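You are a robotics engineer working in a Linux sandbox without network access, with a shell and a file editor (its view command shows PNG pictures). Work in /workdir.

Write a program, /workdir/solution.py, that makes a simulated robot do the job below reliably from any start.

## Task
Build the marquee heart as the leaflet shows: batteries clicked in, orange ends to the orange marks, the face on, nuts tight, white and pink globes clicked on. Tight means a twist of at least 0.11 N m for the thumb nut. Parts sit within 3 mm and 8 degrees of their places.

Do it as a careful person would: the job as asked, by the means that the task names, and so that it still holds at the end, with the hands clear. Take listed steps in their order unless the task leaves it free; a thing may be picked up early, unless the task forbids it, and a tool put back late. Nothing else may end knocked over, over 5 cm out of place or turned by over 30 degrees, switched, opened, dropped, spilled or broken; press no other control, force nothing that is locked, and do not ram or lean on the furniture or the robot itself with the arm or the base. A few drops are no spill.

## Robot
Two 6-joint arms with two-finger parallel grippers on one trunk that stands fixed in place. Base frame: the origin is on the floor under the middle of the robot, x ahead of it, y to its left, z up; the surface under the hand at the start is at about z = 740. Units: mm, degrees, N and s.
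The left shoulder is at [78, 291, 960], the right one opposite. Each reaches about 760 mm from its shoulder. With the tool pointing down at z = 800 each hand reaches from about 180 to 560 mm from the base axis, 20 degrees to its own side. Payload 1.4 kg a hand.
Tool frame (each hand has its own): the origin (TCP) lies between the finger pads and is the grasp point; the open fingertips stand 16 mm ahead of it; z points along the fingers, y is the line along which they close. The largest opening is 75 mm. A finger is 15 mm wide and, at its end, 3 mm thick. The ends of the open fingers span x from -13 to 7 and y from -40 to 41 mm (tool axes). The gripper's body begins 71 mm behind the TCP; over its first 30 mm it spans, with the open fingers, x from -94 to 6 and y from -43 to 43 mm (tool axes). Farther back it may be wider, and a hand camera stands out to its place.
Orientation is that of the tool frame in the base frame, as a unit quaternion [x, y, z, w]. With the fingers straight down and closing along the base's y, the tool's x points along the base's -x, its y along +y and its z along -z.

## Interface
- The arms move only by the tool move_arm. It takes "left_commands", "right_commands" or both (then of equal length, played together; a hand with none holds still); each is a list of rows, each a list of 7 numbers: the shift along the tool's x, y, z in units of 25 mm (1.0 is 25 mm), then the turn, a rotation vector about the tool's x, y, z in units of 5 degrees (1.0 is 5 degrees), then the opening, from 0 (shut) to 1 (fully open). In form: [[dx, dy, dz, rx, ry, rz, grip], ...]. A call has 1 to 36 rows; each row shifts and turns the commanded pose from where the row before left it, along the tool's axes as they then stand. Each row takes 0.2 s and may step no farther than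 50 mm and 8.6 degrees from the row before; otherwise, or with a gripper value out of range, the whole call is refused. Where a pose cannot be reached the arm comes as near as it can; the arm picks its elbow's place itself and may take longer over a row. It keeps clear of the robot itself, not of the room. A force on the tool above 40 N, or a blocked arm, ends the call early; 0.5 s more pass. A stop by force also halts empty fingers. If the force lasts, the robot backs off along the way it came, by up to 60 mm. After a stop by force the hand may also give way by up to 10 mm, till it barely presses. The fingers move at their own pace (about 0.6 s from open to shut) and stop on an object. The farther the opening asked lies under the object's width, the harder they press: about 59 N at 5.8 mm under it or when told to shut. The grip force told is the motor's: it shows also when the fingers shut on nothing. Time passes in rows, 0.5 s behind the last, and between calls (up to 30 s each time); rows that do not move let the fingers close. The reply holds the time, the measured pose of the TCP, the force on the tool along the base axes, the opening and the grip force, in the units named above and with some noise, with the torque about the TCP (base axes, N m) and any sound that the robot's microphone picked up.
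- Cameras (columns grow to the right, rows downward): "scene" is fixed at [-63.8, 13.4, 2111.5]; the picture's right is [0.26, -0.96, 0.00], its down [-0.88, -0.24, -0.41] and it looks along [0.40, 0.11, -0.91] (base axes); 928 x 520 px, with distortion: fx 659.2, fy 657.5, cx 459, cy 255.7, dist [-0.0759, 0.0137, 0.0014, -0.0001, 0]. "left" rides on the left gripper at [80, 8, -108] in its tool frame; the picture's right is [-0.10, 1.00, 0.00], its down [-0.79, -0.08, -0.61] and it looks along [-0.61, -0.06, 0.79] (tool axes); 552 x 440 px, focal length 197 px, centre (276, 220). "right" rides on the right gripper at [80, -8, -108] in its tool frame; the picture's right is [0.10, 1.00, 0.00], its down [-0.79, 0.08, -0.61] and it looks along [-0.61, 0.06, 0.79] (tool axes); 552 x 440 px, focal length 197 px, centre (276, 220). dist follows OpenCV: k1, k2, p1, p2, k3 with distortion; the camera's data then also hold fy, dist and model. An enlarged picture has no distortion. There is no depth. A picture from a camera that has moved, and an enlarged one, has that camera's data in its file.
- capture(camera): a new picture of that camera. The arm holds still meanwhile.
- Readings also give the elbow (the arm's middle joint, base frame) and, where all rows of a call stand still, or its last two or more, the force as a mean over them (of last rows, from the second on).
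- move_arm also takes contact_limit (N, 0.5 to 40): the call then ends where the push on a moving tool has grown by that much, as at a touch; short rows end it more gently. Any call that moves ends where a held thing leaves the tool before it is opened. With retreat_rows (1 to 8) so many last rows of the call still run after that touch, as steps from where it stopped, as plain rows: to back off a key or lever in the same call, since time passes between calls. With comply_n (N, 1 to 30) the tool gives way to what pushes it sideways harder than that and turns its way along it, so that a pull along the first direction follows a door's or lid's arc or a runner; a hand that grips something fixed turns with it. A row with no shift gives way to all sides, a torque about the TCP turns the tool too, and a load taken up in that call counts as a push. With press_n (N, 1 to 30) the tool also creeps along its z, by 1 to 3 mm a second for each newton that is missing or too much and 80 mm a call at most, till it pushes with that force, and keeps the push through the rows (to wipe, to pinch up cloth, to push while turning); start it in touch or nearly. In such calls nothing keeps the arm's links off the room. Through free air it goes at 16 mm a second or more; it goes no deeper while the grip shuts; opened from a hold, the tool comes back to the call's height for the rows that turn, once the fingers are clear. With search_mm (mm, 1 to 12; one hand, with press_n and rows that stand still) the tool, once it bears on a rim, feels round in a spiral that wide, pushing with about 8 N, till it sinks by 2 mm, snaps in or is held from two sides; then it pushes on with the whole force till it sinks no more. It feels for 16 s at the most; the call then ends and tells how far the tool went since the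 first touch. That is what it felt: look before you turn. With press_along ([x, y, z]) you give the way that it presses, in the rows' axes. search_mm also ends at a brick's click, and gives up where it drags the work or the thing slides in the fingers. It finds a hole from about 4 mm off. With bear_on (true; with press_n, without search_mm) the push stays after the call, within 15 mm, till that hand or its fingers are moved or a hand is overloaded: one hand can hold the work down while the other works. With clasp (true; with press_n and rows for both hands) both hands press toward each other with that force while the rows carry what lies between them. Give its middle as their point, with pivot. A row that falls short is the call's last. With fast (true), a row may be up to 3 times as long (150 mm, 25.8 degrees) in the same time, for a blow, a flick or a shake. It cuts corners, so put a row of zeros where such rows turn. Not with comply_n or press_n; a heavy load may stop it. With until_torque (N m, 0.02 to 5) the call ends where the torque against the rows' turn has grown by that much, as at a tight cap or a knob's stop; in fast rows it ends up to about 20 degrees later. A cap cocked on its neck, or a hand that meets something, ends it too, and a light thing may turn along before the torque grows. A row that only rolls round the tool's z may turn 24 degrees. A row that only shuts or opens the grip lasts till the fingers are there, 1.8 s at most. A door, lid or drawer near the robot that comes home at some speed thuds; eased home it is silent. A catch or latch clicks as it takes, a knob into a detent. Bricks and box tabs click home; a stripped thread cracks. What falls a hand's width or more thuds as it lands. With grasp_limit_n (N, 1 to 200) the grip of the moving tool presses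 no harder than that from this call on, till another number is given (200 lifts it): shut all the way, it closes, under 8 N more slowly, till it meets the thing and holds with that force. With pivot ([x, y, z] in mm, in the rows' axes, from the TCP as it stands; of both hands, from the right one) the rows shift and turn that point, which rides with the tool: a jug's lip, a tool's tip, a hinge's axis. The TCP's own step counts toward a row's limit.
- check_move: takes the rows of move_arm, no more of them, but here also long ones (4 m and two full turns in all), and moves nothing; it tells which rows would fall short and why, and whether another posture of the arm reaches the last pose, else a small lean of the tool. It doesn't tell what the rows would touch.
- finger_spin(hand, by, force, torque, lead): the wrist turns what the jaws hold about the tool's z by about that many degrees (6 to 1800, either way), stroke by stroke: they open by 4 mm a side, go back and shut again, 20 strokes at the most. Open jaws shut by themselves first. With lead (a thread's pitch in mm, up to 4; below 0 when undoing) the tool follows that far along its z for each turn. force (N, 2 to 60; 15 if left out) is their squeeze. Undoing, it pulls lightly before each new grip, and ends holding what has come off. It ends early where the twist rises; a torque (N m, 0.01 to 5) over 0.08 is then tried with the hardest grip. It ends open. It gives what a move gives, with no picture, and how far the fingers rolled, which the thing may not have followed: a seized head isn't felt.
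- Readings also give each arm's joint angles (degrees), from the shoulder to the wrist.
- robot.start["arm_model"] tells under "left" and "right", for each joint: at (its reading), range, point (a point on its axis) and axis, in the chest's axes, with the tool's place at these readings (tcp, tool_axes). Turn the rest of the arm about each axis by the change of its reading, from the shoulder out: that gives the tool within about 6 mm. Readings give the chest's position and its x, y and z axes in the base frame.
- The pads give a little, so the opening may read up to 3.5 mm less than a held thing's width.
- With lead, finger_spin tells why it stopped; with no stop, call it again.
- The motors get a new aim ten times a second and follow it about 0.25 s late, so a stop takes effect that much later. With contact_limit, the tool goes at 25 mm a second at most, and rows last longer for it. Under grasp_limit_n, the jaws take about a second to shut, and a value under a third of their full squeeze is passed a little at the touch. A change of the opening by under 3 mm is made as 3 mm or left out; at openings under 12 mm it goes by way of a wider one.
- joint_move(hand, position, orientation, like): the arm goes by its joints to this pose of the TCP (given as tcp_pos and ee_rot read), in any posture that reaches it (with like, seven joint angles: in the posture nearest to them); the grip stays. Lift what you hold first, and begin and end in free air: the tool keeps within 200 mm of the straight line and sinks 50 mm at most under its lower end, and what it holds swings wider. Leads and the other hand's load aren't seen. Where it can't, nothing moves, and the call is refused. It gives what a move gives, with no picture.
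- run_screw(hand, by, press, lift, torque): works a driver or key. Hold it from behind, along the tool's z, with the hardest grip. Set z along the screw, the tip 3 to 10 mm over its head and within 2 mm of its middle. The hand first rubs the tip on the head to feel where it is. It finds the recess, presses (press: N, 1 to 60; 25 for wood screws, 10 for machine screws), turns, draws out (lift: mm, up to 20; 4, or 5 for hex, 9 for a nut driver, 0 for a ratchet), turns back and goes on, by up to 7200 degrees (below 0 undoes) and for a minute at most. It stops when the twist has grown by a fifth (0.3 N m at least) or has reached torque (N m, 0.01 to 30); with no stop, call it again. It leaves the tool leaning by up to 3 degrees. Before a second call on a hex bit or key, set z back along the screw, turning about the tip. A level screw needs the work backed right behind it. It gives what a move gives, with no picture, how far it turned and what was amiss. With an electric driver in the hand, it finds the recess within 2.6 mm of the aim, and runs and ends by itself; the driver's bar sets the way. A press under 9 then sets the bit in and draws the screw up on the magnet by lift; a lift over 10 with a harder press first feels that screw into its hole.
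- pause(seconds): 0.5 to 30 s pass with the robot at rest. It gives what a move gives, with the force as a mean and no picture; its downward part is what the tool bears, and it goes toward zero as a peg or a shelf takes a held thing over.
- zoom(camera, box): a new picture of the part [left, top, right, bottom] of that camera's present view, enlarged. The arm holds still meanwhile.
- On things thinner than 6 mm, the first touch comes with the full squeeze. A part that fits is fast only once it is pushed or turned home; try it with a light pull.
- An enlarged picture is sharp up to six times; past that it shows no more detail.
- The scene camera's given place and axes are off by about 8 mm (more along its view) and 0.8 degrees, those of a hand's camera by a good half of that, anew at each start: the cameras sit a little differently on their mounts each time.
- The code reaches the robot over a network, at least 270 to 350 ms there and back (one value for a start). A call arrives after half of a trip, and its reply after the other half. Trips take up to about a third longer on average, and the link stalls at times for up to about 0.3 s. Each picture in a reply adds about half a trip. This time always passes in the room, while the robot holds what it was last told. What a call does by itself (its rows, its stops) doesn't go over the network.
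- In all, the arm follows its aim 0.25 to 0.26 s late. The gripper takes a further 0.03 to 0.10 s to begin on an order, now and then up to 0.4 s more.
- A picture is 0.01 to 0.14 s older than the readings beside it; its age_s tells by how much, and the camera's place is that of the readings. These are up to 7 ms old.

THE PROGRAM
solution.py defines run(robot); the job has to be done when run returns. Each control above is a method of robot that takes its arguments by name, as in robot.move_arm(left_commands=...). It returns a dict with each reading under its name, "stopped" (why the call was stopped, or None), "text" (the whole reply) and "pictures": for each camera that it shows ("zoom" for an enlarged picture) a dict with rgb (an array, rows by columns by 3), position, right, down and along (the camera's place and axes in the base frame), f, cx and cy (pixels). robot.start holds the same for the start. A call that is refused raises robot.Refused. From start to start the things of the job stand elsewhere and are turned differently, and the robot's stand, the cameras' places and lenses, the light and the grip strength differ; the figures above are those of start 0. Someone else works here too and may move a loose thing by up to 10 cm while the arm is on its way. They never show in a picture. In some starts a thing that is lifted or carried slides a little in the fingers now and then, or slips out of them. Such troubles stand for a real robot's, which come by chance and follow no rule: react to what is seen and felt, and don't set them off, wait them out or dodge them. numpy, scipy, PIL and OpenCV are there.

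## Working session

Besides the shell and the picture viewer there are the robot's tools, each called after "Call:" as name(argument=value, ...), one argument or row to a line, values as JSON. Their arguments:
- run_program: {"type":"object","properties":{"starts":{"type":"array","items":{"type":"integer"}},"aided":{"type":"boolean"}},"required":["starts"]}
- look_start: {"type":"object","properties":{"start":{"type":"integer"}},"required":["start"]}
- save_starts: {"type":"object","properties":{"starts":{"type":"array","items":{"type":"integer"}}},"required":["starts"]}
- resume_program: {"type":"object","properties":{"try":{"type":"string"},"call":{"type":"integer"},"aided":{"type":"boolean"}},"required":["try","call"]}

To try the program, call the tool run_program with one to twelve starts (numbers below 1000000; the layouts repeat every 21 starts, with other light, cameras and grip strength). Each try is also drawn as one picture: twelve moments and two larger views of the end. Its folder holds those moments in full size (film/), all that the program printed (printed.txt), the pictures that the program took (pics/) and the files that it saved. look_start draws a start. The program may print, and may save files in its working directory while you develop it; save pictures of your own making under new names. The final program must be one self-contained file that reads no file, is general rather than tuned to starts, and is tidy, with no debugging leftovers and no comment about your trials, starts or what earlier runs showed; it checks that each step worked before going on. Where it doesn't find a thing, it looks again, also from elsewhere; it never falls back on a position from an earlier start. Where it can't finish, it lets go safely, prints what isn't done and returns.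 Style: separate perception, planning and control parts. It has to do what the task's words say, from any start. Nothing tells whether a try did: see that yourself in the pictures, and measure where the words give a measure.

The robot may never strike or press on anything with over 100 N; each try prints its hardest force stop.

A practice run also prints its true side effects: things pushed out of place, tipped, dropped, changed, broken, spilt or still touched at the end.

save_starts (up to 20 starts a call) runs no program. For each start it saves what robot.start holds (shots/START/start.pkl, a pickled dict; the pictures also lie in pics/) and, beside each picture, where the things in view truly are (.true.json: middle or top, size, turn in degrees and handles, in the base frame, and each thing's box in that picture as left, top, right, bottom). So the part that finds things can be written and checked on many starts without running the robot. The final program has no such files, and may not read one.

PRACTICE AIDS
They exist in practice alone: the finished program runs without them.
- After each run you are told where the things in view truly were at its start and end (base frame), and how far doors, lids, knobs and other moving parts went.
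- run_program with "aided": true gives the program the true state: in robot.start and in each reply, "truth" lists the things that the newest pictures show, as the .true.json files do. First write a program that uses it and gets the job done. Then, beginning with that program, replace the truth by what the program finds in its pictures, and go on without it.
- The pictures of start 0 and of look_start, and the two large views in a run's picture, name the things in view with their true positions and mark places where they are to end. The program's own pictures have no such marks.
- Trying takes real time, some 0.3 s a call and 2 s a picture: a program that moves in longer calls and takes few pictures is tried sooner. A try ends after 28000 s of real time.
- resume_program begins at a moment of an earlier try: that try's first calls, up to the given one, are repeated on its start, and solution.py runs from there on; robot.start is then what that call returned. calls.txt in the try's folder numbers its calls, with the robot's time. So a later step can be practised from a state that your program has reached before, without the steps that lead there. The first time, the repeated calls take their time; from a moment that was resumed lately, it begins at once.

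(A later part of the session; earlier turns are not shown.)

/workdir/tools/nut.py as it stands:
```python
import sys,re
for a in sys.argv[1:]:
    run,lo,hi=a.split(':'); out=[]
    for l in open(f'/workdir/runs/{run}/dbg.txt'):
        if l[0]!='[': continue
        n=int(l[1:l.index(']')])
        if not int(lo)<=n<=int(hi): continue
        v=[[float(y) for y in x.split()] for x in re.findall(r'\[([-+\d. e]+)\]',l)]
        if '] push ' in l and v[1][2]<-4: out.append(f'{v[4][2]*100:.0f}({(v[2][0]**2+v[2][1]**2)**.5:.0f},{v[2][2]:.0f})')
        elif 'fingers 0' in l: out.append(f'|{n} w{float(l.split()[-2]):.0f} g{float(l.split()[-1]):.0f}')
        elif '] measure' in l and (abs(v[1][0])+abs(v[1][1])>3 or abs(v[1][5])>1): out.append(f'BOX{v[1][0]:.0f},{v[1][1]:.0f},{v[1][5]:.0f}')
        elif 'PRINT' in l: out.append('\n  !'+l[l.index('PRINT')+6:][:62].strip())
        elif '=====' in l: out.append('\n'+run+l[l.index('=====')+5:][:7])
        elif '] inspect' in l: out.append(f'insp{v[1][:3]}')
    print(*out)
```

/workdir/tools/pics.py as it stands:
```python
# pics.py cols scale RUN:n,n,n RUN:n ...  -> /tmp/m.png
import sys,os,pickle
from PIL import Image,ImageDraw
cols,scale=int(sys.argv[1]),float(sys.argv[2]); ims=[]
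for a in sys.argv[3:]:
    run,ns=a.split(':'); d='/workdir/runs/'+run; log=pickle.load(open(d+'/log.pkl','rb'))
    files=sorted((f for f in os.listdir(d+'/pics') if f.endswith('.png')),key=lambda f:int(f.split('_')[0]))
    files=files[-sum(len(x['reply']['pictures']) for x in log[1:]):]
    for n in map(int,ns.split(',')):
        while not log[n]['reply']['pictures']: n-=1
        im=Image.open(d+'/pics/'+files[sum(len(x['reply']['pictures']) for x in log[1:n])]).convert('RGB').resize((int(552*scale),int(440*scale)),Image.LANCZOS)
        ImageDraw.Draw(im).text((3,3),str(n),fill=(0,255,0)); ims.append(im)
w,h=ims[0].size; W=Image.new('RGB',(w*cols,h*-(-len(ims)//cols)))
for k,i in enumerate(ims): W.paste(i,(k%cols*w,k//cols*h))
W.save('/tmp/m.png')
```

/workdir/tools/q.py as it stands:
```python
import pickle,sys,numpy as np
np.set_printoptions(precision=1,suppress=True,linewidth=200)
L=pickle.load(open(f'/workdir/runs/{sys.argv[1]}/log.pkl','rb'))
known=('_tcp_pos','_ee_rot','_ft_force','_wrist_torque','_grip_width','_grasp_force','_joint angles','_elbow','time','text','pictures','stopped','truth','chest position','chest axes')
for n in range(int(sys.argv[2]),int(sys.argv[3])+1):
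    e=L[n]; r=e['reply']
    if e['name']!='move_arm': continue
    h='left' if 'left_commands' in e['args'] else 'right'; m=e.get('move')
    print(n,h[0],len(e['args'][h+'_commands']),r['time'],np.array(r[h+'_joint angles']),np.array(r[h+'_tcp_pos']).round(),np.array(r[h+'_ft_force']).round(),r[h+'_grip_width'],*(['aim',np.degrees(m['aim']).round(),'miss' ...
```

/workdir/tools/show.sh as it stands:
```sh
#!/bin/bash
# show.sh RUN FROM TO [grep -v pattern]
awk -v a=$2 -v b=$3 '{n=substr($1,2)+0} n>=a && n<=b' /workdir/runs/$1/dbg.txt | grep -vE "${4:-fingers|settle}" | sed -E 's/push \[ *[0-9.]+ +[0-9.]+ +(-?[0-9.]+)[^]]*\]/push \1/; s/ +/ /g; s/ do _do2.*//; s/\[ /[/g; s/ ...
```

Call:
run_program(
  starts=[210,211,212,213,215,216,217,219,221,223,224,227],
  aided=true,
)

```text
start 210: the program ran to its end; ended at 1608 s after 914 calls; force stops 0; side effects: heart globe on the floor; heart globe on the floor; heart nut on the floor; picture: runs/021_start210/film.png
truly, at the start (base frame, mm): heart back box middle [556.0, 187.0, 758.0], turned 93.0 degrees; red heart face middle [478.0, 476.0, 749.0], turned 71.0 degrees; white globe middle [335.0, 189.0, 752.0], turned 165.0 degrees; pink globe middle [493.0, -180.0, 760.0], turned 10.0 degrees; white globe middle [470.0, 33.0, 752.0], turned 81.0 degrees; pink globe middle [401.0, -79.0, 760.0], turned 93.0 degrees; white globe middle [396.0, 126.0, 752.0], turned 163.0 degrees; pink globe middle [421.0, -294.0, 752.0], turned -86.0 degrees; white globe middle [330.0, -107.0, 752.0], turned -143.0 degrees; pink globe middle [362.0, -216.0, 752.0], turned -124.0 degrees; white globe middle [377.0, 256.0, 752.0], turned -19.0 degrees; pink globe middle [356.0, -269.0, 752.0], turned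 -180.0 degrees; white globe middle [742.0, -119.0, 752.0], turned -42.0 degrees; pink globe middle [500.0, -37.0, 759.0], turned -5.0 degrees; battery middle [386.0, 19.0, 755.0], turned 0.0 degrees; battery middle [386.0, -25.0, 755.0], turned 0.0 degrees
truly, at the end (base frame, mm): heart back box middle [435.0, 72.0, 758.0], turned 81.0 degrees; red heart face middle [435.0, 72.0, 775.0], turned 81.0 degrees; white globe middle [330.0, 189.0, 751.0], turned -158.0 degrees; pink globe middle [518.0, -173.0, 760.0], turned -80.0 degrees; white globe middle [372.0, -60.0, 751.0], turned -5.0 degrees; pink globe middle [427.0, -127.0, 751.0], turned 174.0 degrees; white globe middle [337.0, 255.0, 11.0], turned 22.0 degrees; pink globe middle [421.0, -294.0, 752.0], turned -86.0 degrees; white globe middle [113.0, -224.0, 12.0], turned -38.0 degrees; pink globe middle [397.0, -269.0, 754.0], turned 81.0 degrees; white globe middle [377.0, 256.0, 752.0], turned -19.0 degrees; pink globe middle [349.0, -408.0, 752.0], turned 83.0 degrees; white globe middle [742.0, -119.0, 752.0], turned -42.0 degrees; pink globe middle [584.0, -43.0, 759.0], turned -31.0 degrees; thumb nut middle [465.0, 68.0, 777.0], turned -60.0 degrees; thumb nut middle [254.0, 31.0, 7.0], turned -77.0 degrees
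nut 2: the box isn't where it was
nut 3: there is none to be found
nut 3: there is none to be found
nut 3: there is none to be found
nut 3: there is none to be found
nut 3: there is none to be found
nut 3: there is none to be found
Giving up: nut 3 didn't work in 6 attempts
Not done: nut 3, white globe 1, white globe 2, white globe 3, white globe 4, white globe 5, white globe 6, pink globe 1, pink globe 2, pink globe 3, pink globe 4, pink globe 5, pink globe 6

start 211: the program ran to its end; ended at 2409 s after 1192 calls; force stops 0; side effects: none; picture: runs/021_start211/film.png
truly, at the start (base frame, mm): heart back box middle [377.0, 100.0, 758.0], turned -5.0 degrees; red heart face middle [492.0, 399.0, 749.0], turned 161.0 degrees; white globe middle [595.0, -119.0, 751.0], turned 96.0 degrees; pink globe middle [455.0, -357.0, 752.0], turned 79.0 degrees; white globe middle [527.0, -346.0, 752.0], turned -124.0 degrees; pink globe middle [648.0, -259.0, 752.0], turned -157.0 degrees; white globe middle [676.0, -139.0, 752.0], turned -144.0 degrees; pink globe middle [282.0, -201.0, 752.0], turned -35.0 degrees; white globe middle [279.0, -285.0, 752.0], turned -104.0 degrees; pink globe middle [567.0, 75.0, 752.0], turned 68.0 degrees; white globe middle [356.0, -374.0, 752.0], turned -160.0 degrees; pink globe middle [650.0, -200.0, 752.0], turned -178.0 degrees; white globe middle [413.0, -78.0, 752.0], turned -12.0 degrees; pink globe middle [363.0, -268.0, 760.0], turned 39.0 degrees; battery middle [336.0, -81.0, 755.0], turned 0.0 degrees; battery middle [336.0, -125.0, 755.0], turned 0.0 degrees
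truly, at the end (base frame, mm): heart back box middle [378.0, 102.0, 758.0], turned -9.0 degrees; red heart face middle [378.0, 102.0, 775.0], turned -9.0 degrees; white globe middle [437.0, 86.0, 786.0], turned 178.0 degrees; pink globe middle [295.0, 143.0, 786.0], turned 170.0 degrees; white globe middle [386.0, 155.0, 786.0], turned 88.0 degrees; pink globe middle [353.0, 183.0, 786.0], turned -45.0 degrees; white globe middle [466.0, 158.0, 786.0], turned -43.0 degrees; pink globe middle [402.0, 58.0, 786.0], turned -126.0 degrees; white globe middle [317.0, 104.0, 786.0], turned 30.0 degrees; pink globe middle [342.0, 67.0, 786.0], turned -104.0 degrees; white globe middle [311.0, 182.0, 786.0], turned -79.0 degrees; pink globe middle [426.0, 172.0, 786.0], turned -123.0 degrees; white globe middle [367.0, 30.0, 786.0], turned 75.0 degrees; pink globe middle [469.0, 116.0, 786.0], turned -168.0 degrees; thumb nut middle [435.0, 129.0, 777.0], turned -110.0 degrees; thumb nut middle [332.0, 144.0, 777.0], turned -5.0 degrees
The heart is built.

start 212: the program ran to its end; ended at 2572 s after 1304 calls; force stops 0; side effects: none; picture: runs/021_start212/film.png
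truly, at the start (base frame, mm): heart back box middle [471.0, 162.0, 758.0], turned 88.0 degrees; red heart face middle [445.0, 503.0, 749.0], turned -81.0 degrees; white globe middle [329.0, -126.0, 755.0], turned -130.0 degrees; pink globe middle [339.0, -334.0, 752.0], turned 85.0 degrees; white globe middle [294.0, 107.0, 752.0], turned -135.0 degrees; pink globe middle [430.0, -21.0, 760.0], turned -161.0 degrees; white globe middle [245.0, 224.0, 752.0], turned -153.0 degrees; pink globe middle [259.0, -298.0, 752.0], turned 140.0 degrees; white globe middle [411.0, -260.0, 752.0], turned 45.0 degrees; pink globe middle [554.0, -19.0, 752.0], turned -71.0 degrees; white globe middle [228.0, 136.0, 752.0], turned -180.0 degrees; pink globe middle [550.0, -177.0, 752.0], turned -67.0 degrees; white globe middle [270.0, -133.0, 760.0], turned -104.0 degrees; pink globe middle [573.0, -107.0, 752.0], turned 71.0 degrees; battery middle [286.0, 19.0, 755.0], turned 0.0 degrees; battery middle [286.0, -25.0, 755.0], turned 0.0 degrees
truly, at the end (base frame, mm): heart back box middle [448.0, 167.0, 758.0], turned 85.0 degrees; red heart face middle [448.0, 168.0, 775.0], turned 85.0 degrees; white globe middle [386.0, 252.0, 786.0], turned 132.0 degrees; pink globe middle [485.0, 134.0, 786.0], turned -118.0 degrees; white globe middle [520.0, 161.0, 786.0], turned 141.0 degrees; pink globe middle [490.0, 194.0, 786.0], turned -41.0 degrees; white globe middle [449.0, 106.0, 786.0], turned 132.0 degrees; pink globe middle [412.0, 82.0, 786.0], turned -122.0 degrees; white globe middle [372.0, 96.0, 786.0], turned 29.0 degrees; pink globe middle [428.0, 258.0, 786.0], turned 115.0 degrees; white globe middle [460.0, 228.0, 786.0], turned -161.0 degrees; pink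 globe middle [369.0, 138.0, 786.0], turned -62.0 degrees; white globe middle [395.0, 172.0, 786.0], turned -144.0 degrees; pink globe middle [376.0, 211.0, 786.0], turned -11.0 degrees; thumb nut middle [479.0, 165.0, 777.0], turned -50.0 degrees; thumb nut middle [418.0, 222.0, 777.0], turned 128.0 degrees
The heart is built.

start 213: the program ran to its end; ended at 2719 s after 1395 calls; force stops 0; side effects: none; picture: runs/021_start213/film.png
truly, at the start (base frame, mm): heart back box middle [465.0, 140.0, 758.0], turned -90.0 degrees; red heart face middle [515.0, 477.0, 749.0], turned -109.0 degrees; white globe middle [629.0, -310.0, 752.0], turned -36.0 degrees; pink globe middle [706.0, 39.0, 752.0], turned 19.0 degrees; white globe middle [361.0, -271.0, 752.0], turned -52.0 degrees; pink globe middle [477.0, -68.0, 759.0], turned 144.0 degrees; white globe middle [431.0, -77.0, 758.0], turned 48.0 degrees; pink globe middle [535.0, -175.0, 760.0], turned -69.0 degrees; white globe middle [693.0, -205.0, 752.0], turned -66.0 degrees; pink globe middle [634.0, -229.0, 752.0], turned -174.0 degrees; white globe middle [419.0, -248.0, 751.0], turned 18.0 degrees; pink globe middle [619.0, 187.0, 752.0], turned 38.0 degrees; white globe middle [460.0, -162.0, 760.0], turned 116.0 degrees; pink globe middle [331.0, 34.0, 752.0], turned -4.0 degrees; battery middle [386.0, 19.0, 755.0], turned 0.0 degrees; battery middle [386.0, -25.0, 755.0], turned 0.0 degrees
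truly, at the end (base frame, mm): heart back box middle [475.0, 121.0, 758.0], turned -94.0 degrees; red heart face middle [475.0, 122.0, 775.0], turned -94.0 degrees; white globe middle [549.0, 195.0, 786.0], turned -21.0 degrees; pink globe middle [706.0, 39.0, 752.0], turned 19.0 degrees; white globe middle [529.0, 118.0, 786.0], turned 92.0 degrees; pink globe middle [549.0, 79.0, 786.0], turned 33.0 degrees; white globe middle [473.0, 182.0, 786.0], turned -80.0 degrees; pink globe middle [554.0, 153.0, 786.0], turned 133.0 degrees; white globe middle [539.0, 38.0, 786.0], turned 127.0 degrees; pink globe middle [509.0, 207.0, 786.0], turned 127.0 degrees; white globe middle [465.0, 61.0, 786.0], turned 85.0 degrees; pink globe middle [434.0, 93.0, 786.0], turned 126.0 degrees; white globe middle [403.0, 126.0, 786.0], turned 158.0 degrees; pink globe middle [498.0, 31.0, 786.0], turned 78.0 degrees; thumb nut middle [514.0, 171.0, 777.0], turned -93.0 degrees; thumb nut middle [444.0, 123.0, 777.0], turned -57.0 degrees
nut 2: it has slid too far in the fingers
white globe 1: it doesn't find its seat
pink globe 4: no hand can get at it
pink globe 6: no hand can get at it
pink globe 6: no hand can get at it
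pink globe 6: no hand can get at it
pink globe 6: no hand can get at it
pink globe 6: no hand can get at it
pink globe 6: no hand can get at it
Giving up: pink globe 6 didn't work in 6 attempts
Not done: pink globe 6

start 215: the program ran to its end; ended at 2627 s after 1366 calls; force stops 0; side effects: none; picture: runs/021_start215/film.png
truly, at the start (base frame, mm): heart back box middle [415.0, 40.0, 758.0], turned -90.0 degrees; red heart face middle [444.0, 350.0, 749.0], turned -47.0 degrees; white globe middle [564.0, -16.0, 752.0], turned 8.0 degrees; pink globe middle [340.0, -360.0, 752.0], turned 170.0 degrees; white globe middle [569.0, 108.0, 752.0], turned 36.0 degrees; pink globe middle [662.0, -195.0, 752.0], turned 172.0 degrees; white globe middle [295.0, -343.0, 752.0], turned 76.0 degrees; pink globe middle [431.0, -201.0, 760.0], turned 8.0 degrees; white globe middle [274.0, -215.0, 752.0], turned -26.0 degrees; pink globe middle [638.0, -269.0, 752.0], turned 171.0 degrees; white globe middle [383.0, -172.0, 757.0], turned 42.0 degrees; pink globe middle [587.0, -115.0, 752.0], turned -6.0 degrees; white globe middle [487.0, -246.0, 760.0], turned -142.0 degrees; pink globe middle [275.0, -70.0, 752.0], turned 87.0 degrees; battery middle [336.0, -81.0, 755.0], turned 0.0 degrees; battery middle [336.0, -125.0, 755.0], turned 0.0 degrees
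truly, at the end (base frame, mm): heart back box middle [403.0, 53.0, 758.0], turned -89.0 degrees; red heart face middle [403.0, 52.0, 775.0], turned -89.0 degrees; white globe middle [471.0, 132.0, 786.0], turned -50.0 degrees; pink globe middle [363.0, 83.0, 786.0], turned 180.0 degrees; white globe middle [331.0, 52.0, 786.0], turned 61.0 degrees; pink globe middle [479.0, 91.0, 786.0], turned 86.0 degrees; white globe middle [457.0, 54.0, 786.0], turned 151.0 degrees; pink globe middle [480.0, 17.0, 786.0], turned -75.0 degrees; white globe middle [395.0, 114.0, 786.0], turned -130.0 degrees; pink globe middle [430.0, 142.0, 786.0], turned -172.0 degrees; white globe middle [397.0, -8.0, 786.0], turned -25.0 degrees; pink globe middle [432.0, -35.0, 786.0], turned 40.0 degrees; white globe middle [473.0, -25.0, 786.0], turned -58.0 degrees; pink globe middle [364.0, 22.0, 786.0], turned -176.0 degrees; thumb nut middle [438.0, 1.0, 777.0], turned 114.0 degrees; thumb nut middle [372.0, 53.0, 777.0], turned -160.0 degrees
white globe 2: it isn't in the fingers
white globe 3: it has slid too far in the fingers
The heart is built.

start 216: the program ran to its end; ended at 501 s after 303 calls; force stops 0; side effects: none; picture: runs/021_start216/film.png
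truly, at the start (base frame, mm): heart back box middle [340.0, 213.0, 758.0], turned -88.0 degrees; red heart face middle [456.0, 530.0, 749.0], turned -102.0 degrees; white globe middle [555.0, -70.0, 752.0], turned 178.0 degrees; pink globe middle [307.0, -216.0, 752.0], turned 172.0 degrees; white globe middle [541.0, 177.0, 752.0], turned 132.0 degrees; pink globe middle [405.0, -96.0, 760.0], turned -123.0 degrees; white globe middle [436.0, -94.0, 760.0], turned -163.0 degrees; pink globe middle [518.0, -218.0, 752.0], turned -167.0 degrees; white globe middle [487.0, 88.0, 752.0], turned -133.0 degrees; pink globe middle [245.0, -229.0, 752.0], turned -5.0 degrees; white globe middle [354.0, 1.0, 760.0], turned -98.0 degrees; pink globe middle [424.0, -179.0, 752.0], turned -29.0 degrees; white globe middle [546.0, -8.0, 752.0], turned 135.0 degrees; pink globe middle [468.0, -229.0, 752.0], turned -87.0 degrees; battery middle [286.0, 69.0, 755.0], turned 0.0 degrees; battery middle [286.0, 25.0, 755.0], turned 0.0 degrees
truly, at the end (base frame, mm): heart back box middle [340.0, 213.0, 758.0], turned -88.0 degrees; red heart face middle [456.0, 530.0, 749.0], turned -102.0 degrees; white globe middle [555.0, -70.0, 752.0], turned 178.0 degrees; pink globe middle [307.0, -216.0, 752.0], turned 172.0 degrees; white globe middle [541.0, 177.0, 752.0], turned 132.0 degrees; pink globe middle [405.0, -96.0, 760.0], turned -123.0 degrees; white globe middle [436.0, -94.0, 760.0], turned -163.0 degrees; pink globe middle [518.0, -218.0, 752.0], turned -167.0 degrees; white globe middle [487.0, 88.0, 752.0], turned -133.0 degrees; pink globe middle [245.0, -229.0, 752.0], turned -5.0 degrees; white globe middle [354.0, 1.0, 760.0], turned -98.0 degrees; pink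 globe middle [424.0, -179.0, 752.0], turned -29.0 degrees; white globe middle [546.0, -8.0, 752.0], turned 135.0 degrees; pink globe middle [468.0, -229.0, 752.0], turned -87.0 degrees; battery middle [286.0, 69.0, 755.0], turned 0.0 degrees; battery middle [286.0, 25.0, 755.0], turned 0.0 degrees
taking stock: there is no free way
taking stock: there is no free way
taking stock: there is no free way
taking stock: there is no free way
taking stock: there is no free way
taking stock: there is no free way
Giving up: taking stock didn't work in 6 attempts
Not done: battery 1, battery 2, the face, nut 1, nut 2, nut 3, white globe 1, white globe 2, white globe 3, white globe 4, white globe 5, white globe 6, pink globe 1, pink globe 2, pink globe 3, pink globe 4, pink globe 5, pink globe 6

start 217: the program ran to its end; ended at 733 s after 360 calls; force stops 0; side effects: none; picture: runs/021_start217/film.png
truly, at the start (base frame, mm): heart back box middle [415.0, 90.0, 758.0], turned -90.0 degrees; red heart face middle [474.0, 373.0, 749.0], turned 175.0 degrees; white globe middle [513.0, -37.0, 751.0], turned 95.0 degrees; pink globe middle [625.0, -86.0, 752.0], turned 142.0 degrees; white globe middle [663.0, -269.0, 752.0], turned 26.0 degrees; pink globe middle [368.0, -216.0, 760.0], turned 105.0 degrees; white globe middle [535.0, -230.0, 760.0], turned 71.0 degrees; pink globe middle [477.0, -304.0, 751.0], turned 75.0 degrees; white globe middle [382.0, -166.0, 756.0], turned 9.0 degrees; pink globe middle [475.0, -345.0, 752.0], turned -95.0 degrees; white globe middle [646.0, 3.0, 752.0], turned 141.0 degrees; pink globe middle [639.0, -175.0, 752.0], turned -7.0 degrees; white globe middle [636.0, 71.0, 752.0], turned 162.0 degrees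; pink globe middle [367.0, -313.0, 752.0], turned -25.0 degrees; battery middle [336.0, -31.0, 755.0], turned 0.0 degrees; battery middle [336.0, -75.0, 755.0], turned 0.0 degrees
truly, at the end (base frame, mm): heart back box middle [415.0, 95.0, 758.0], turned -90.0 degrees; red heart face middle [415.0, 95.0, 775.0], turned -90.0 degrees; white globe middle [513.0, -37.0, 751.0], turned 95.0 degrees; pink globe middle [625.0, -86.0, 752.0], turned 142.0 degrees; white globe middle [663.0, -269.0, 752.0], turned 26.0 degrees; pink globe middle [364.0, -216.0, 760.0], turned -174.0 degrees; white globe middle [532.0, -229.0, 760.0], turned 158.0 degrees; pink globe middle [477.0, -304.0, 751.0], turned 75.0 degrees; white globe middle [382.0, -167.0, 756.0], turned 4.0 degrees; pink globe middle [475.0, -345.0, 752.0], turned -95.0 degrees; white globe middle [646.0, 3.0, 752.0], turned 141.0 degrees; pink globe middle [639.0, -175.0, 752.0], turned -7.0 degrees; white globe middle [636.0, 71.0, 752.0], turned 162.0 degrees; pink globe middle [367.0, -313.0, 752.0], turned -25.0 degrees; battery middle [445.0, 94.0, 754.0], turned -90.0 degrees; thumb nut middle [384.0, 95.0, 777.0], turned -28.0 degrees
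nut 2: it isn't between the fingers
nut 2: it isn't between the fingers
nut 2: it isn't between the fingers
nut 2: it isn't between the fingers
nut 2: it isn't between the fingers
nut 2: it isn't between the fingers
Giving up: nut 2 didn't work in 6 attempts
Not done: nut 2, nut 3, white globe 1, white globe 2, white globe 3, white globe 4, white globe 5, white globe 6, pink globe 1, pink globe 2, pink globe 3, pink globe 4, pink globe 5, pink globe 6

start 219: the program ran to its end; ended at 2558 s after 1296 calls; force stops 0; side effects: none; picture: runs/021_start219/film.png
truly, at the start (base frame, mm): heart back box middle [411.0, 94.0, 758.0], turned -89.0 degrees; red heart face middle [466.0, 457.0, 749.0], turned -59.0 degrees; white globe middle [349.0, -304.0, 752.0], turned -39.0 degrees; pink globe middle [338.0, -141.0, 760.0], turned -104.0 degrees; white globe middle [611.0, 20.0, 752.0], turned 79.0 degrees; pink globe middle [383.0, -120.0, 756.0], turned -126.0 degrees; white globe middle [568.0, -2.0, 752.0], turned 94.0 degrees; pink globe middle [280.0, -129.0, 752.0], turned -70.0 degrees; white globe middle [350.0, -234.0, 760.0], turned -174.0 degrees; pink globe middle [466.0, -197.0, 759.0], turned -21.0 degrees; white globe middle [416.0, -339.0, 752.0], turned -84.0 degrees; pink globe middle [625.0, -260.0, 752.0], turned -166.0 degrees; white globe middle [507.0, -352.0, 752.0], turned 76.0 degrees; pink globe middle [452.0, -361.0, 752.0], turned 150.0 degrees; battery middle [336.0, -31.0, 755.0], turned 0.0 degrees; battery middle [336.0, -75.0, 755.0], turned 0.0 degrees
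truly, at the end (base frame, mm): heart back box middle [421.0, 84.0, 758.0], turned -91.0 degrees; red heart face middle [421.0, 84.0, 775.0], turned -91.0 degrees; white globe middle [490.0, 5.0, 786.0], turned -8.0 degrees; pink globe middle [448.0, -5.0, 786.0], turned -62.0 degrees; white globe middle [415.0, 145.0, 786.0], turned 167.0 degrees; pink globe middle [381.0, 54.0, 786.0], turned -73.0 degrees; white globe middle [349.0, 85.0, 786.0], turned -177.0 degrees; pink globe middle [497.0, 46.0, 786.0], turned -92.0 degrees; white globe middle [414.0, 23.0, 786.0], turned -108.0 degrees; pink globe middle [498.0, 120.0, 786.0], turned 154.0 degrees; white globe middle [475.0, 84.0, 786.0], turned -127.0 degrees; pink globe middle [382.0, 115.0, 786.0], turned -65.0 degrees; white globe middle [491.0, 162.0, 786.0], turned -115.0 degrees; pink globe middle [450.0, 172.0, 786.0], turned 154.0 degrees; thumb nut middle [457.0, 136.0, 777.0], turned 38.0 degrees; thumb nut middle [390.0, 84.0, 777.0], turned 0.0 degrees
The heart is built.

start 221: the program ran to its end; ended at 1280 s after 656 calls; force stops 0; side effects: none; picture: runs/021_start221/film.png
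truly, at the start (base frame, mm): heart back box middle [391.0, 27.0, 758.0], turned -88.0 degrees; red heart face middle [476.0, 320.0, 749.0], turned 78.0 degrees; white globe middle [538.0, -78.0, 752.0], turned -119.0 degrees; pink globe middle [433.0, -403.0, 752.0], turned 59.0 degrees; white globe middle [381.0, -334.0, 754.0], turned -146.0 degrees; pink globe middle [582.0, -439.0, 752.0], turned 37.0 degrees; white globe middle [658.0, -234.0, 752.0], turned -87.0 degrees; pink globe middle [489.0, -389.0, 752.0], turned -1.0 degrees; white globe middle [281.0, -381.0, 752.0], turned 136.0 degrees; pink globe middle [598.0, -221.0, 752.0], turned 63.0 degrees; white globe middle [603.0, 84.0, 752.0], turned 55.0 degrees; pink globe middle [456.0, -321.0, 760.0], turned 84.0 degrees; white globe middle [560.0, -5.0, 752.0], turned 180.0 degrees; pink globe middle [375.0, -415.0, 752.0], turned 39.0 degrees; battery middle [336.0, -131.0, 755.0], turned 0.0 degrees; battery middle [336.0, -175.0, 755.0], turned 0.0 degrees
truly, at the end (base frame, mm): heart back box middle [393.0, 28.0, 758.0], turned -88.0 degrees; red heart face middle [393.0, 28.0, 775.0], turned -88.0 degrees; white globe middle [538.0, -78.0, 752.0], turned -119.0 degrees; pink globe middle [433.0, -403.0, 752.0], turned 59.0 degrees; white globe middle [381.0, -333.0, 754.0], turned -146.0 degrees; pink globe middle [582.0, -439.0, 752.0], turned 37.0 degrees; white globe middle [658.0, -234.0, 752.0], turned -87.0 degrees; pink globe middle [489.0, -389.0, 752.0], turned -1.0 degrees; white globe middle [281.0, -381.0, 752.0], turned 136.0 degrees; pink globe middle [598.0, -221.0, 752.0], turned 63.0 degrees; white globe middle [603.0, 84.0, 752.0], turned 55.0 degrees; pink globe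 middle [459.0, -321.0, 760.0], turned -4.0 degrees; white globe middle [560.0, -5.0, 752.0], turned 180.0 degrees; pink globe middle [375.0, -415.0, 752.0], turned 39.0 degrees; thumb nut middle [430.0, -23.0, 777.0], turned 38.0 degrees; thumb nut middle [362.0, 26.0, 777.0], turned 112.0 degrees
nut 1: no hand can get at it
nut 3: no hand can get at it
nut 3: no hand can get at it
nut 3: no hand can get at it
nut 3: no hand can get at it
nut 3: no hand can get at it
nut 3: no hand can get at it
Giving up: nut 3 didn't work in 6 attempts
Not done: nut 3, white globe 1, white globe 2, white globe 3, white globe 4, white globe 5, white globe 6, pink globe 1, pink globe 2, pink globe 3, pink globe 4, pink globe 5, pink globe 6

start 223: the program ran to its end; ended at 2443 s after 1187 calls; force stops 0; side effects: none; picture: runs/021_start223/film.png
truly, at the start (base frame, mm): heart back box middle [415.0, 190.0, 758.0], turned -90.0 degrees; red heart face middle [476.0, 479.0, 749.0], turned -150.0 degrees; white globe middle [486.0, -55.0, 760.0], turned 97.0 degrees; pink globe middle [594.0, 187.0, 752.0], turned 150.0 degrees; white globe middle [606.0, 125.0, 752.0], turned -125.0 degrees; pink globe middle [538.0, -218.0, 752.0], turned 100.0 degrees; white globe middle [614.0, 61.0, 752.0], turned -104.0 degrees; pink globe middle [363.0, -72.0, 760.0], turned -113.0 degrees; white globe middle [424.0, -224.0, 752.0], turned 107.0 degrees; pink globe middle [362.0, -197.0, 752.0], turned -146.0 degrees; white globe middle [606.0, 274.0, 752.0], turned 174.0 degrees; pink globe middle [312.0, -220.0, 752.0], turned -169.0 degrees; white globe middle [620.0, -115.0, 752.0], turned 3.0 degrees; pink globe middle [400.0, -110.0, 759.0],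 turned 126.0 degrees; battery middle [336.0, 69.0, 755.0], turned 0.0 degrees; battery middle [336.0, 25.0, 755.0], turned 0.0 degrees
truly, at the end (base frame, mm): heart back box middle [424.0, 184.0, 758.0], turned -92.0 degrees; red heart face middle [423.0, 184.0, 775.0], turned -92.0 degrees; white globe middle [478.0, 182.0, 786.0], turned 143.0 degrees; pink globe middle [384.0, 155.0, 786.0], turned 160.0 degrees; white globe middle [352.0, 186.0, 786.0], turned 124.0 degrees; pink globe middle [502.0, 218.0, 786.0], turned -72.0 degrees; white globe middle [491.0, 103.0, 786.0], turned 61.0 degrees; pink globe middle [386.0, 215.0, 786.0], turned -114.0 degrees; white globe middle [419.0, 245.0, 786.0], turned -141.0 degrees; pink globe middle [499.0, 144.0, 786.0], turned 156.0 degrees; white globe middle [415.0, 123.0, 786.0], turned 179.0 degrees; pink globe middle [455.0, 271.0, 786.0], turned 165.0 degrees; white globe middle [496.0, 260.0, 786.0], turned -49.0 degrees; pink globe middle [449.0, 95.0, 786.0], turned 69.0 degrees; battery middle [454.0, 183.0, 754.0], turned -92.0 degrees; thumb nut middle [461.0, 235.0, 777.0], turned 117.0 degrees
The heart is built.

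start 224: the program ran to its end; ended at 2322 s after 1115 calls; force stops 0; side effects: none; picture: runs/021_start224/film.png
truly, at the start (base frame, mm): heart back box middle [415.0, 90.0, 758.0], turned -90.0 degrees; red heart face middle [449.0, 392.0, 749.0], turned -106.0 degrees; white globe middle [702.0, -267.0, 752.0], turned -2.0 degrees; pink globe middle [352.0, -245.0, 760.0], turned -23.0 degrees; white globe middle [318.0, -323.0, 752.0], turned -109.0 degrees; pink globe middle [286.0, -168.0, 752.0], turned -151.0 degrees; white globe middle [588.0, -193.0, 752.0], turned -60.0 degrees; pink globe middle [464.0, -317.0, 751.0], turned 143.0 degrees; white globe middle [634.0, 52.0, 752.0], turned -166.0 degrees; pink globe middle [458.0, -377.0, 752.0], turned 76.0 degrees; white globe middle [439.0, -182.0, 760.0], turned 113.0 degrees; pink globe middle [544.0, -40.0, 754.0], turned 174.0 degrees; white globe middle [267.0, 47.0, 752.0], turned -116.0 degrees; pink globe middle [393.0, -118.0, 760.0], turned 140.0 degrees; battery middle [336.0, -31.0, 755.0], turned 0.0 degrees; battery middle [336.0, -75.0, 755.0], turned 0.0 degrees
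truly, at the end (base frame, mm): heart back box middle [407.0, 93.0, 758.0], turned -92.0 degrees; red heart face middle [407.0, 93.0, 775.0], turned -92.0 degrees; white globe middle [402.0, 154.0, 786.0], turned -59.0 degrees; pink globe middle [369.0, 124.0, 786.0], turned 137.0 degrees; white globe middle [479.0, 169.0, 786.0], turned -125.0 degrees; pink globe middle [482.0, 53.0, 786.0], turned 179.0 degrees; white globe middle [461.0, 91.0, 786.0], turned -168.0 degrees; pink globe middle [485.0, 127.0, 786.0], turned -16.0 degrees; white globe middle [398.0, 32.0, 786.0], turned -122.0 degrees; pink globe middle [438.0, 180.0, 786.0], turned 138.0 degrees; white globe middle [473.0, 12.0, 786.0], turned -139.0 degrees; pink globe middle [367.0, 64.0, 786.0], turned -129.0 degrees; white globe middle [335.0, 95.0, 786.0], turned -156.0 degrees; pink globe middle [432.0, 3.0, 786.0], turned -67.0 degrees; thumb nut middle [376.0, 94.0, 777.0], turned 135.0 degrees; thumb nut middle [440.0, 39.0, 777.0], turned 3.0 degrees
The heart is built.

start 227: the program ran to its end; ended at 3110 s after 1579 calls; force stops 0; side effects: none; picture: runs/021_start227/film.png
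truly, at the start (base frame, mm): heart back box middle [527.0, 134.0, 758.0], turned 90.0 degrees; red heart face middle [556.0, 446.0, 749.0], turned -141.0 degrees; white globe middle [468.0, -83.0, 764.0], turned -88.0 degrees; pink globe middle [460.0, -247.0, 760.0], turned 69.0 degrees; white globe middle [448.0, -344.0, 752.0], turned 13.0 degrees; pink globe middle [481.0, -123.0, 760.0], turned -8.0 degrees; white globe middle [713.0, -181.0, 752.0], turned -10.0 degrees; pink globe middle [535.0, -339.0, 752.0], turned 11.0 degrees; white globe middle [658.0, -269.0, 752.0], turned 18.0 degrees; pink globe middle [615.0, -149.0, 752.0], turned 23.0 degrees; white globe middle [433.0, -146.0, 751.0], turned -35.0 degrees; pink globe middle [383.0, 114.0, 752.0], turned 155.0 degrees; white globe middle [649.0, -200.0, 752.0], turned -168.0 degrees; pink globe middle [382.0, -315.0, 752.0], turned -25.0 degrees; battery middle [386.0, -31.0, 755.0], turned 0.0 degrees; battery middle [386.0, -75.0, 755.0], turned 0.0 degrees
truly, at the end (base frame, mm): heart back box middle [533.0, 36.0, 758.0], turned 86.0 degrees; red heart face middle [533.0, 36.0, 775.0], turned 86.0 degrees; white globe middle [459.0, -38.0, 786.0], turned -30.0 degrees; pink globe middle [500.0, -50.0, 786.0], turned 33.0 degrees; white globe middle [536.0, -25.0, 786.0], turned 100.0 degrees; pink globe middle [455.0, 4.0, 786.0], turned -72.0 degrees; white globe middle [469.0, 118.0, 786.0], turned 156.0 degrees; pink globe middle [574.0, 64.0, 786.0], turned 143.0 degrees; white globe middle [479.0, 39.0, 786.0], turned 171.0 degrees; pink globe middle [571.0, 3.0, 786.0], turned 143.0 degrees; white globe middle [605.0, 31.0, 786.0], turned -106.0 degrees; pink globe middle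 [459.0, 77.0, 786.0], turned 95.0 degrees; white globe middle [544.0, 96.0, 786.0], turned -160.0 degrees; pink globe middle [510.0, 126.0, 786.0], turned -144.0 degrees; thumb nut middle [501.0, 90.0, 777.0], turned -40.0 degrees; thumb nut middle [495.0, -14.0, 777.0], turned -63.0 degrees
nut 2: it doesn't find its seat
nut 2: the box isn't where it was
nut 3: it isn't on its seat
white globe 6: stopped in row 1 (right hand): the held thing left the tool; the commanded pose is now the measured one
The heart is built.
```

```bash
cd /workdir; python tools/nut.py 021_start210:0:560 021_start217:0:400 | cut -c1-1300
```

```text
021_start210 batter |87 w13 g41 BOX3,-1,0 6(3,-1) insp[-2.0, 0.5, 3.5] 
021_start210 batter |110 w13 g42 BOX-3,0,0 0(2,6) 1(4,3) 1(8,1) -1(10,-7) insp[-2.0, 0.1, 2.3] 
021_start210 the fa |134 w4 g59 BOX-3,2,0 insp[0.2, 0.6, 0.4] 
021_start210 nut 1  |157 w20 g22 |172 w20 g22 BOX3,-1,0 BOX-5,2,1 insp[0.8, -0.2, 3.3] |202 w20 g10 3(2,0) |209 w20 g15 5(2,-1) |216 w20 g17 6(3,-2) |223 w20 g16 2(2,-3) |230 w20 g9 4(4,-3) |237 w20 g15 7(3,0) |244 w20 g9 2(4,-2) |251 w20 g15 1(3,-2) |258 w20 g16 6(2,-2) |265 w20 g15 0(2,-1) |272 w20 g16 5(4,-2) |279 w20 g29 13(3,-2) |286 w20 g41 9(3,-0) |293 w20 g29 9(3,-1) 3(2,-1) |301 w20 g29 10(2,2) 2(4,2) |309 w20 g29 7(2,-1) 1(4,-1) |317 w20 g29 6(3,-1) 6(3,-1) |325 w20 g29 9(3,-1) 6(3,-1) |333 w20 g29 4(2,-0) 1(3,0) |341 w20 g29 11(1,-1) 0(4,-1) |349 w20 g29 8(2,-1) 2(3,-0) |357 w20 g29 30(1,-1) |364 w20 g41 37(1,-1) BOX5,-1,-0 insp[0.0, -0.2, -0.1] 
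021_start210 nut 2  |387 w20 g22 |409 w20 g22 BOX5,1,4 
  !nut 2: the box isn't where it was |416 w20 g23 |477 w20 g22 insp[0.3, -0.1, 4.8] |494 w21 g9 7(1,-4) |501 w20 g11 2(1,-1) |508 w20 g15 3(0,-0) |515 w20 g16 1(0,-0) |522 w20 g15 6(1,-0) |529 w20 g16 0(0,-1) |536 w20 g15 5(1,0) |543 w20 g15 3(1,-1) |550 w20 g16 5(2,-1) |557 w20 g15 1(2,-0)

021_start217 batter |89 w13 g37 -5(1,-2) insp[-2.5, 0.2, 1.9] 
021_start217 batter |110 w12 g37 -1(1,0) 0(3,-4) insp[-2.4, 0.3, 1.1] 
021_start217 the fa |134 w3 g51 insp[0.2, 0.3, 0.6] 
021_start217 nut 1  |164 w20 g24 insp[-0.2, 0.2, 4.6] |181 w20 g9 6(1,-3) |188 w20 g13 6(1,-3) |195 w20 g14 4(1,-0) |202 w20 g14 4(1,-2) |209 w20 g14 8(2,-1) |216 w20 g14 7(2,-2) |223 w20 g13 5(2,-1) |230 w20 g13 4(1,-1) |237 w20 g14 6(3,-2) |244 w20 g14 8(3,-1) |251 w20 g25 4(4,-1) 2(3,-1) 5(2,-2) |260 w20 g24 6(4,-2) 5(2,-2) 7(1,-2) |269 w20 g24 8(4,-3) 28(1,-5) |277 w20 g46 33(3,-2) insp[-0.4, 0.2, -0.6] 
021_start217 nut 2  |294 w20 g21 insp[-0.3, 0.1, 4.7] |312 w0 g28 
  !nut 2: it isn't between the fingers insp[-0.0, 0.6, 4.3] |321 w0 g39 
  !nut 2: it isn't between the fingers insp[0.0, 0.5, 4.7] |330 w0 g38 
  !nut 2: it isn't between the fingers insp[-0.0, 0.5, 4.3] |339 w0 g37 
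  !nut 2: it isn't between the fingers insp[0.0, 0.5, 4.5] |348 w0 g31 
  !nut 2: it isn't between the fingers insp[0.0, 0.5, 4.6] |357 w0 g36 
  !nut 2: it isn't between the fingers 
  !Giving up: nut 2 didn't work in 6 attempts 
  !Not done: nut 2, nut 3, white globe 1, white globe 2, white gl
```

```bash
cd /workdir && tools/show.sh 021_start217 294 322 settle; python tools/q.py 021_start217 303 313 | cut -c1-170
```

```text
[294] fingers 0 -> 19.9 21.2
[296] hold [-0.3 0.7 7.8] ax [-.03 -0. -1.] q1.00 n135 
[299] hold [-0.1 0.7 7.5] ax [-.02 -0. -1.] q1.00 n136 
[300] measure heart [-.18 .89 -.34 -.19 -.07 .06] q.80 n246
[302] offset [0.7 1.6 4.4]
[303] push -3. off [0.4 1.8 0.4] F [1.2 -0.5 3.8] M [.01 .04 .03] w 19.9
[303] offset [0.4 1.8 4.7]
[304] fingers 27.96 -> 27.9 0.1
[306] measure heart [0.7 1.02 -.28 -.17 -.16 .27] q.82 n261
[307] inspect [-0.3 0.1 4.7 0.2 0.1 0.6] 
[309] push 0 off [3.1 5. 3.8] F [-3.4 2.6 -0.4] M [-.01 -.02 .01] w 31.0
[310] measure heart [-.24 .82 -.41 -0. .12 .09] q1.00 n229
[312] fingers 0 -> 0.0 28.1
[312] FAILED it isn't between the fingers < tighten screw_nut_on persist
[313] fingers 31.0 -> 31.0 0.1
[314] PRINT nut 2: it isn't between the fingers
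[315] measure heart [.78 .03 -.12 -0.1 -.05 .06] q.95 n261
[316] inspect [-0. 0.6 4.3 0.3 0. -0.7] 
[318] push 0 off [3.9 4.6 3.8] F [-2.6 1.6 0.8] M [.05 -.01 .01] w 31.0
[319] measure heart [-.91 -.36 -.17 -.02 .12 -.05] q1.00 n224
[321] fingers 0 -> 0.0 39.2
[321] FAILED it isn't between the fingers < tighten screw_nut_on persist
[322] fingers 31.0 -> 31.0 0.1
303 l 3 616.4 [ 28.5  51.4   0.   73.6  56.2  91.  102.1] [450.  43. 792.] [ 1. -0.  4.] 19.9 {"left joints allow a turn about the tool's z of": '[230.0, -10.0]'}
304 l 2 617.8 [ 28.4  51.6   0.   74.2  55.9  91.1 102.1] [448.  45. 788.] [-1.  1.  1.] 27.9 {'left_mean force': '[0.58, -0.28, 1.69]', 'right_mean force': '[-0.31, -0.2
305 l 7 620.1 [ 28.   47.6   0.   70.6  63.1  91.1 101.7] [450.  47. 834.] [ 0. -0. -2.] 27.9 aim [ -28.   47.   70.   64.    1. -102.] miss [ 1.  3. -0.] {"left joints a
308 l 12 624.3 [31.5 53.9  0.  64.1 57.5 95.1 44. ] [449.  44. 810.] [-1.  0.  1.] 31.0 aim [-32.  55.  64.  58.   5. -44.] miss [ 0.  3. -1.] {"left joints allow a turn 
309 l 6 626.4 [32.3 54.1  0.  62.4 56.5 91.6 13.5] [451.  46. 815.] [-3.  3. -0.] 31.0 {"left joints allow a turn about the tool's z of": '[130.0, -100.0]'}
311 l 25 632.7 [30.7 53.9  0.  64.9 57.5 94.8 43.3] [447.  51. 806.] [ 1. -2.  5.] 30.8 aim [-31.  55.  66.  55.   5. -45.] miss [-2.  7. 11.] {"left joints allow a turn 
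312 l 2 635.5 [30.8 53.8  0.  65.  56.8 94.6 44.1] [450.  48. 806.] [-1. -0.  5.] 0.0 {'left_mean force': '[0.22, -0.35, 3.9]', 'right_mean force': '[0.07, 0.16, -0.21]',
313 l 2 637.0 [30.9 54.2  0.  64.9 55.2 94.7 44.4] [455.  43. 803.] [-1.  1.  0.] 31.0 {'left_mean force': '[-1.75, 0.61, 2.29]', 'right_mean force': '[0.23, -0.11, -0.08
```

```bash
cd /workdir && tools/show.sh 021_start210 405 422 settle; python tools/q.py 021_start210 398 422 | sed 's/{"right joints allow[^}]*}//; s/{"left joints allow[^}]*}//' | cut -c1-190
```

```text
[406] refresh nut True [478.4 69.7 784.6] ax [-0. -0. 1.] q.97 2 
[409] fingers 0 -> 19.8 21.6
[410] SOUND thud
[411] hold [-2.7 0.4 11.5] ax [-.07 -.04 -1.] q1.00 n134 
[414] hold [-2.7 0.5 12.] ax [-.01 -.04 -1.] q.99 n137 
[415] measure heart [5.29 1.02 -.92 -.01 -.01 4.11] q.08 n222
[415] FAILED the box isn't where it was < measure_box offer screw_nut_on persist
[415] PRINT nut 2: the box isn't where it was
[416] fingers 0 -> 20.0 22.7
[420] hold [-2.8 0.5 13.3] ax [-0. -.04 -1.] q1.00 n137 
398 r 17 791.0 [-25.1 -15.3   0.  108.6  73.9  90.9   3.4] [ 249. -389. 1016.] [-0.  1. -2.] 30.6 aim [-25. -15. 108.  75.  -1.   3.] miss [-0. -1. -3.] 
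399 l 14 794.8 [24.2 42.1  0.  83.8 44.4 77.8 -5.2] [437.  96. 819.] [-5.  3.  1.] 74.5 aim [-24.  42.  84.  44. -12.   5.] miss [-1.  1. -1.] 
401 l 14 799.1 [ 41.2  50.5   0.   57.   80.8  99.2 -64.6] [422.  70. 885.] [-3.  4. -0.] 74.5 aim [-41.  51.  57.  81.  10.  65.] miss [ 1. -1. -1.] 
403 l 11 802.9 [ 24.2  59.4   0.   46.7  72.   71.3 -35.4] [478.  80. 843.] [-1.  1.  0.] 74.5 aim [-24.  60.  47.  72. -19.  35.] miss [-1. -1. -3.] 
405 l 15 807.5 [  35.9   52.1    0.    65.2   67.1   96.8 -104.7] [474.  76. 829.] [-1.  0. -0.] 32.7 aim [-36.  51.  66.  67.   7. 105.] miss [ 1. -1. -1.] 
407 l 3 809.6 [  35.6   51.9    0.    68.5   63.8   96.6 -105. ] [473.  80. 816.] [ 1. -0.  1.] 32.7 aim [-35.  52.  69.  63.   6. 105.] miss [ 0. -2.  2.] 
408 l 5 811.5 [  35.4   54.2    0.    71.    59.3   97.  -105. ] [473.  83. 788.] [-1.  0.  1.] 32.7 aim [-35.  55.  71.  59.   7. 105.] miss [ 0.  0. -1.] 
409 l 2 813.5 [  35.4   54.4    0.    70.9   59.1   97.  -105.1] [473.  83. 787.] [-3.  2.  2.] 19.8 {'left_mean force': '[-2.46, 0.9, 1.05]', 'right_mean force': '[0.26, 0.69, -1.13]', "lef
410 l 7 815.8 [  35.5   52.6    0.    67.8   65.2   95.8 -105.1] [468.  81. 813.] [ 4. -2. -6.] 20.0 aim [-35.  50.  67.  66.   6. 105.] miss [ -3.  -1. -17.] 
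412 l 36 824.4 [10.3 66.1  0.  39.2 77.4 87.5 32.4] [512. 186. 823.] [ 2. -1. -3.] 20.0 
413 l 20 829.2 [ -0.1  54.4   0.   67.6  63.9  83.4 101.5] [519. 239. 801.] [-5. -1. -1.] 20.0 aim [   0.   54.   68.   63.   -7. -102.] miss [-5. -0. -9.] 
416 l 2 831.5 [ -0.1  54.6   0.   67.6  63.9  83.4 101.5] [519. 239. 799.] [-1. -0. -2.] 20.0 {'left_mean force': '[-0.67, -0.52, -1.66]', 'right_mean force': '[-0.51, 0.48, -1.07]', "left j
417 l 5 833.3 [  0.1  54.5   0.   66.   68.4  84.  101.4] [508. 239. 808.] [ 0.  1. -6.] 20.0 aim [   0.   52.   65.   68.   -7. -102.] miss [-10.   1. -18.] 
418 l 36 841.4 [ 25.1  66.3   0.   39.2  78.   92.6 -33.7] [492. 133. 822.] [ 7. -3. -2.] 20.0 
419 l 20 846.3 [  35.6   53.     0.    69.4   62.    95.5 -104.6] [470.  78. 803.] [ 2. -2. -2.] 20.0 aim [-36.  53.  69.  63.   7. 105.] miss [ -1.  -3. -11.] 
421 l 7 849.1 [  35.5   54.2    0.    70.4   59.7   96.3 -104.7] [472.  80. 790.] [-3. -3. 12.] 19.8 aim [-35.  57.  73.  55.   7. 106.] miss [-1. -3. 26.] 
422 l 15 853.0 [  36.1   54.2    0.    71.2   58.7   97.7 -104.6] [472.  80. 788.] [-4. -1. 14.] 20.0 aim [-35.  58.  73.  54.   7. 106.] miss [-1. -3. 33.] 
```

```bash
cd /workdir && tools/show.sh 021_start210 364 406 'settle|push' | cut -c1-140; tools/show.sh 021_start210 190 200 'settle|push'
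```

```text
[364] fingers 0 -> 19.8 41.3
[367] fingers 31.0 -> 30.8 0.1
[369] fingers 31.0 -> 30.8 0.0
[371] measure heart [4.72 -1.37 1.13 -.17 -.06 -.37] q1.00 n196
[372] inspect [0. -0.2 -0.1 -0. -0.3 -0.3] 
[372] ===== nut 2 call 372 t 724.3
[372] plan nut L pick [335.1 21.7 759.5] ax [-0. .01 -1.] place [534.3 236.7 791.2] ax [0. 0. -1.] last
[373] SOUND thud, thud
[374] refresh nut True [321.8 16.5 750.7] ax [0. .01 1.] q.94 1 
[374] plan nut L pick [321.8 16.5 761.2] ax [-0. -.01 -1.] place [534.3 236.7 791.2] ax [0. 0. -1.] last
[376] refresh nut False [321.8 16.5 750.7] ax [0. .01 1.] q.94 1 
[378] SEARCH nut (array([321.76, 16.47, 75.66]), 1) [[593.0, -294.0, 750.0], [321.0, 16.0, 752.0]]
[378] plan nut R pick [589.8 -294.4 760.1] ax [.26 .01 -.97] place [437.8 78.4 760.] ax [.21 .15 -.97] rest az 1
[381] refresh nut True [592. -294.3 750.2] ax [.01 -.01 1.] q.94 1 
[381] plan nut R pick [591.5 -293.1 760.6] ax [.05 -.11 -.99] place [440.6 78.8 760.3] ax [-.06 .12 -.99] rest az 1
[383] refresh nut True [591.5 -293.5 751.2] ax [-0. 0. 1.] q.96 2 
[387] fingers 0 -> 19.6 21.6
[389] hold [-0.8 -0.8 9.5] ax [.12 0. -.99] q1.00 n118 
[392] hold [-0.6 -0.8 9.1] ax [.12 0. -.99] q1.00 n117 
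[395] fingers 31.0 -> 30.1 0.0
[397] refresh nut False [440. 80. 749.9] ax [-0. 0. 1.] q.96 0 
[397] plan nut L pick [439.4 78.7 760.3] ax [.05 .12 -.99] place [534. 238.1 791.1] ax [.03 -.13 -.99] last
[400] refresh nut False [440. 80. 749.9] ax [-0. 0. 1.] q.96 0 
[402] SEARCH nut (array([440. , 80. , 749.9]), 1) [[439.0, 77.0, 776.0], [478.0, 67.0, 773.0], [321.0, 16.0, 752.0]]
[402] plan nut L pick [477.9 67.1 783.2] ax [0. -.01 -1.] place [534.3 236.7 791.2] ax [0. 0. -1.] last
[404] refresh nut True [479.4 66.2 780.9] ax [0. -0. 1.] q.97 1 
[404] plan nut L pick [478.4 65.3 791.3] ax [0.1 .09 -.99] place [534. 238.1 791.1] ax [.03 -.13 -.99] last
[406] refresh nut True [478.4 69.7 784.6] ax [-0. -0. 1.] q.97 2 
[190] measure heart [-.69 .92 -1.44 -0.2 .06 .06] q1.00 n231
[192] offset [-1.4 -0.7 4.9]
[193] offset [-1.7 -0.7 4.5]
[194] fingers 27.96 -> 27.6 0.2
[196] measure heart [.97 -0.4 -.53 -.03 -.18 -.08] q.99 n255
[197] inspect [0.8 -0.2 3.3 -0.7 -7.5 -2.1] 
[200] measure heart [-2.32 .68 -.88 0.1 .06 .16] q.99 n192
```

```bash
cd /workdir && sed -i "s/known=('_tcp_pos'/known=('z of','mean force','_tcp_pos'/" tools/q.py; python tools/q.py 021_start210 362 376 | cut -c1-170; python tools/pics.py 3 0.8 021_start210:362,371,374
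```

```text
363 l 2 712.1 [ 15.3  66.5   0.   47.6  52.4 113.1  48.4] [588. 192. 780.] [ 3. -2.  0.] 30.8 aim [-15.  65.  49.  52.  23. -49.] miss [ 3. -2.  1.] 
364 l 2 713.7 [ 15.2  66.6   0.   47.3  53.  113.4  48.4] [587. 194. 780.] [0. 1. 0.] 19.8 
365 l 6 715.8 [ 13.9  59.4   0.   62.7  37.3 104.7  25.4] [584. 195. 776.] [-4.  1. 15.] 19.8 
366 l 4 717.4 [ 13.8  59.6   0.   62.3  37.1 104.4  25. ] [587. 195. 777.] [ 0. -2.  1.] 19.8 
367 l 2 718.8 [ 13.8  59.6   0.   62.1  37.2 103.6  24.2] [586. 193. 778.] [-2.  0.  0.] 30.8 
368 l 5 720.9 [ 15.5  66.6   0.   46.9  52.7 113.5  48.2] [590. 191. 782.] [-7.  2.  1.] 30.8 aim [-16.  67.  48.  53.  24. -49.] miss [ 5. -2.  3.] 
369 l 2 722.1 [ 15.5  66.6   0.   46.9  52.7 113.5  48.2] [590. 190. 782.] [-1.  2.  1.] 30.8 
370 l 7 724.3 [ 15.3  66.5   0.   37.9  62.2 113.4  47.9] [592. 192. 823.] [ 4. -1. -1.] 30.8 aim [-15.  64.  40.  61.  23. -48.] miss [ 1. -1. -5.] 
373 l 12 728.8 [ 48.1  55.5   0.   61.3  76.6 109.6  48. ] [345.  20. 824.] [-2.  3. -1.] 74.8 aim [-48.  56.  61.  76.  18. -48.] miss [ 1.  7. -0.] {'heard': 'thud, thu
375 l 22 734.8 [ 51.7  37.    0.   97.7  51.6  89.  -89.5] [321.  36. 802.] [ 2. -3. -1.] 29.9 aim [-51.  36.  98.  51.  -1.  90.] miss [ 1.  0. -1.] 
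```

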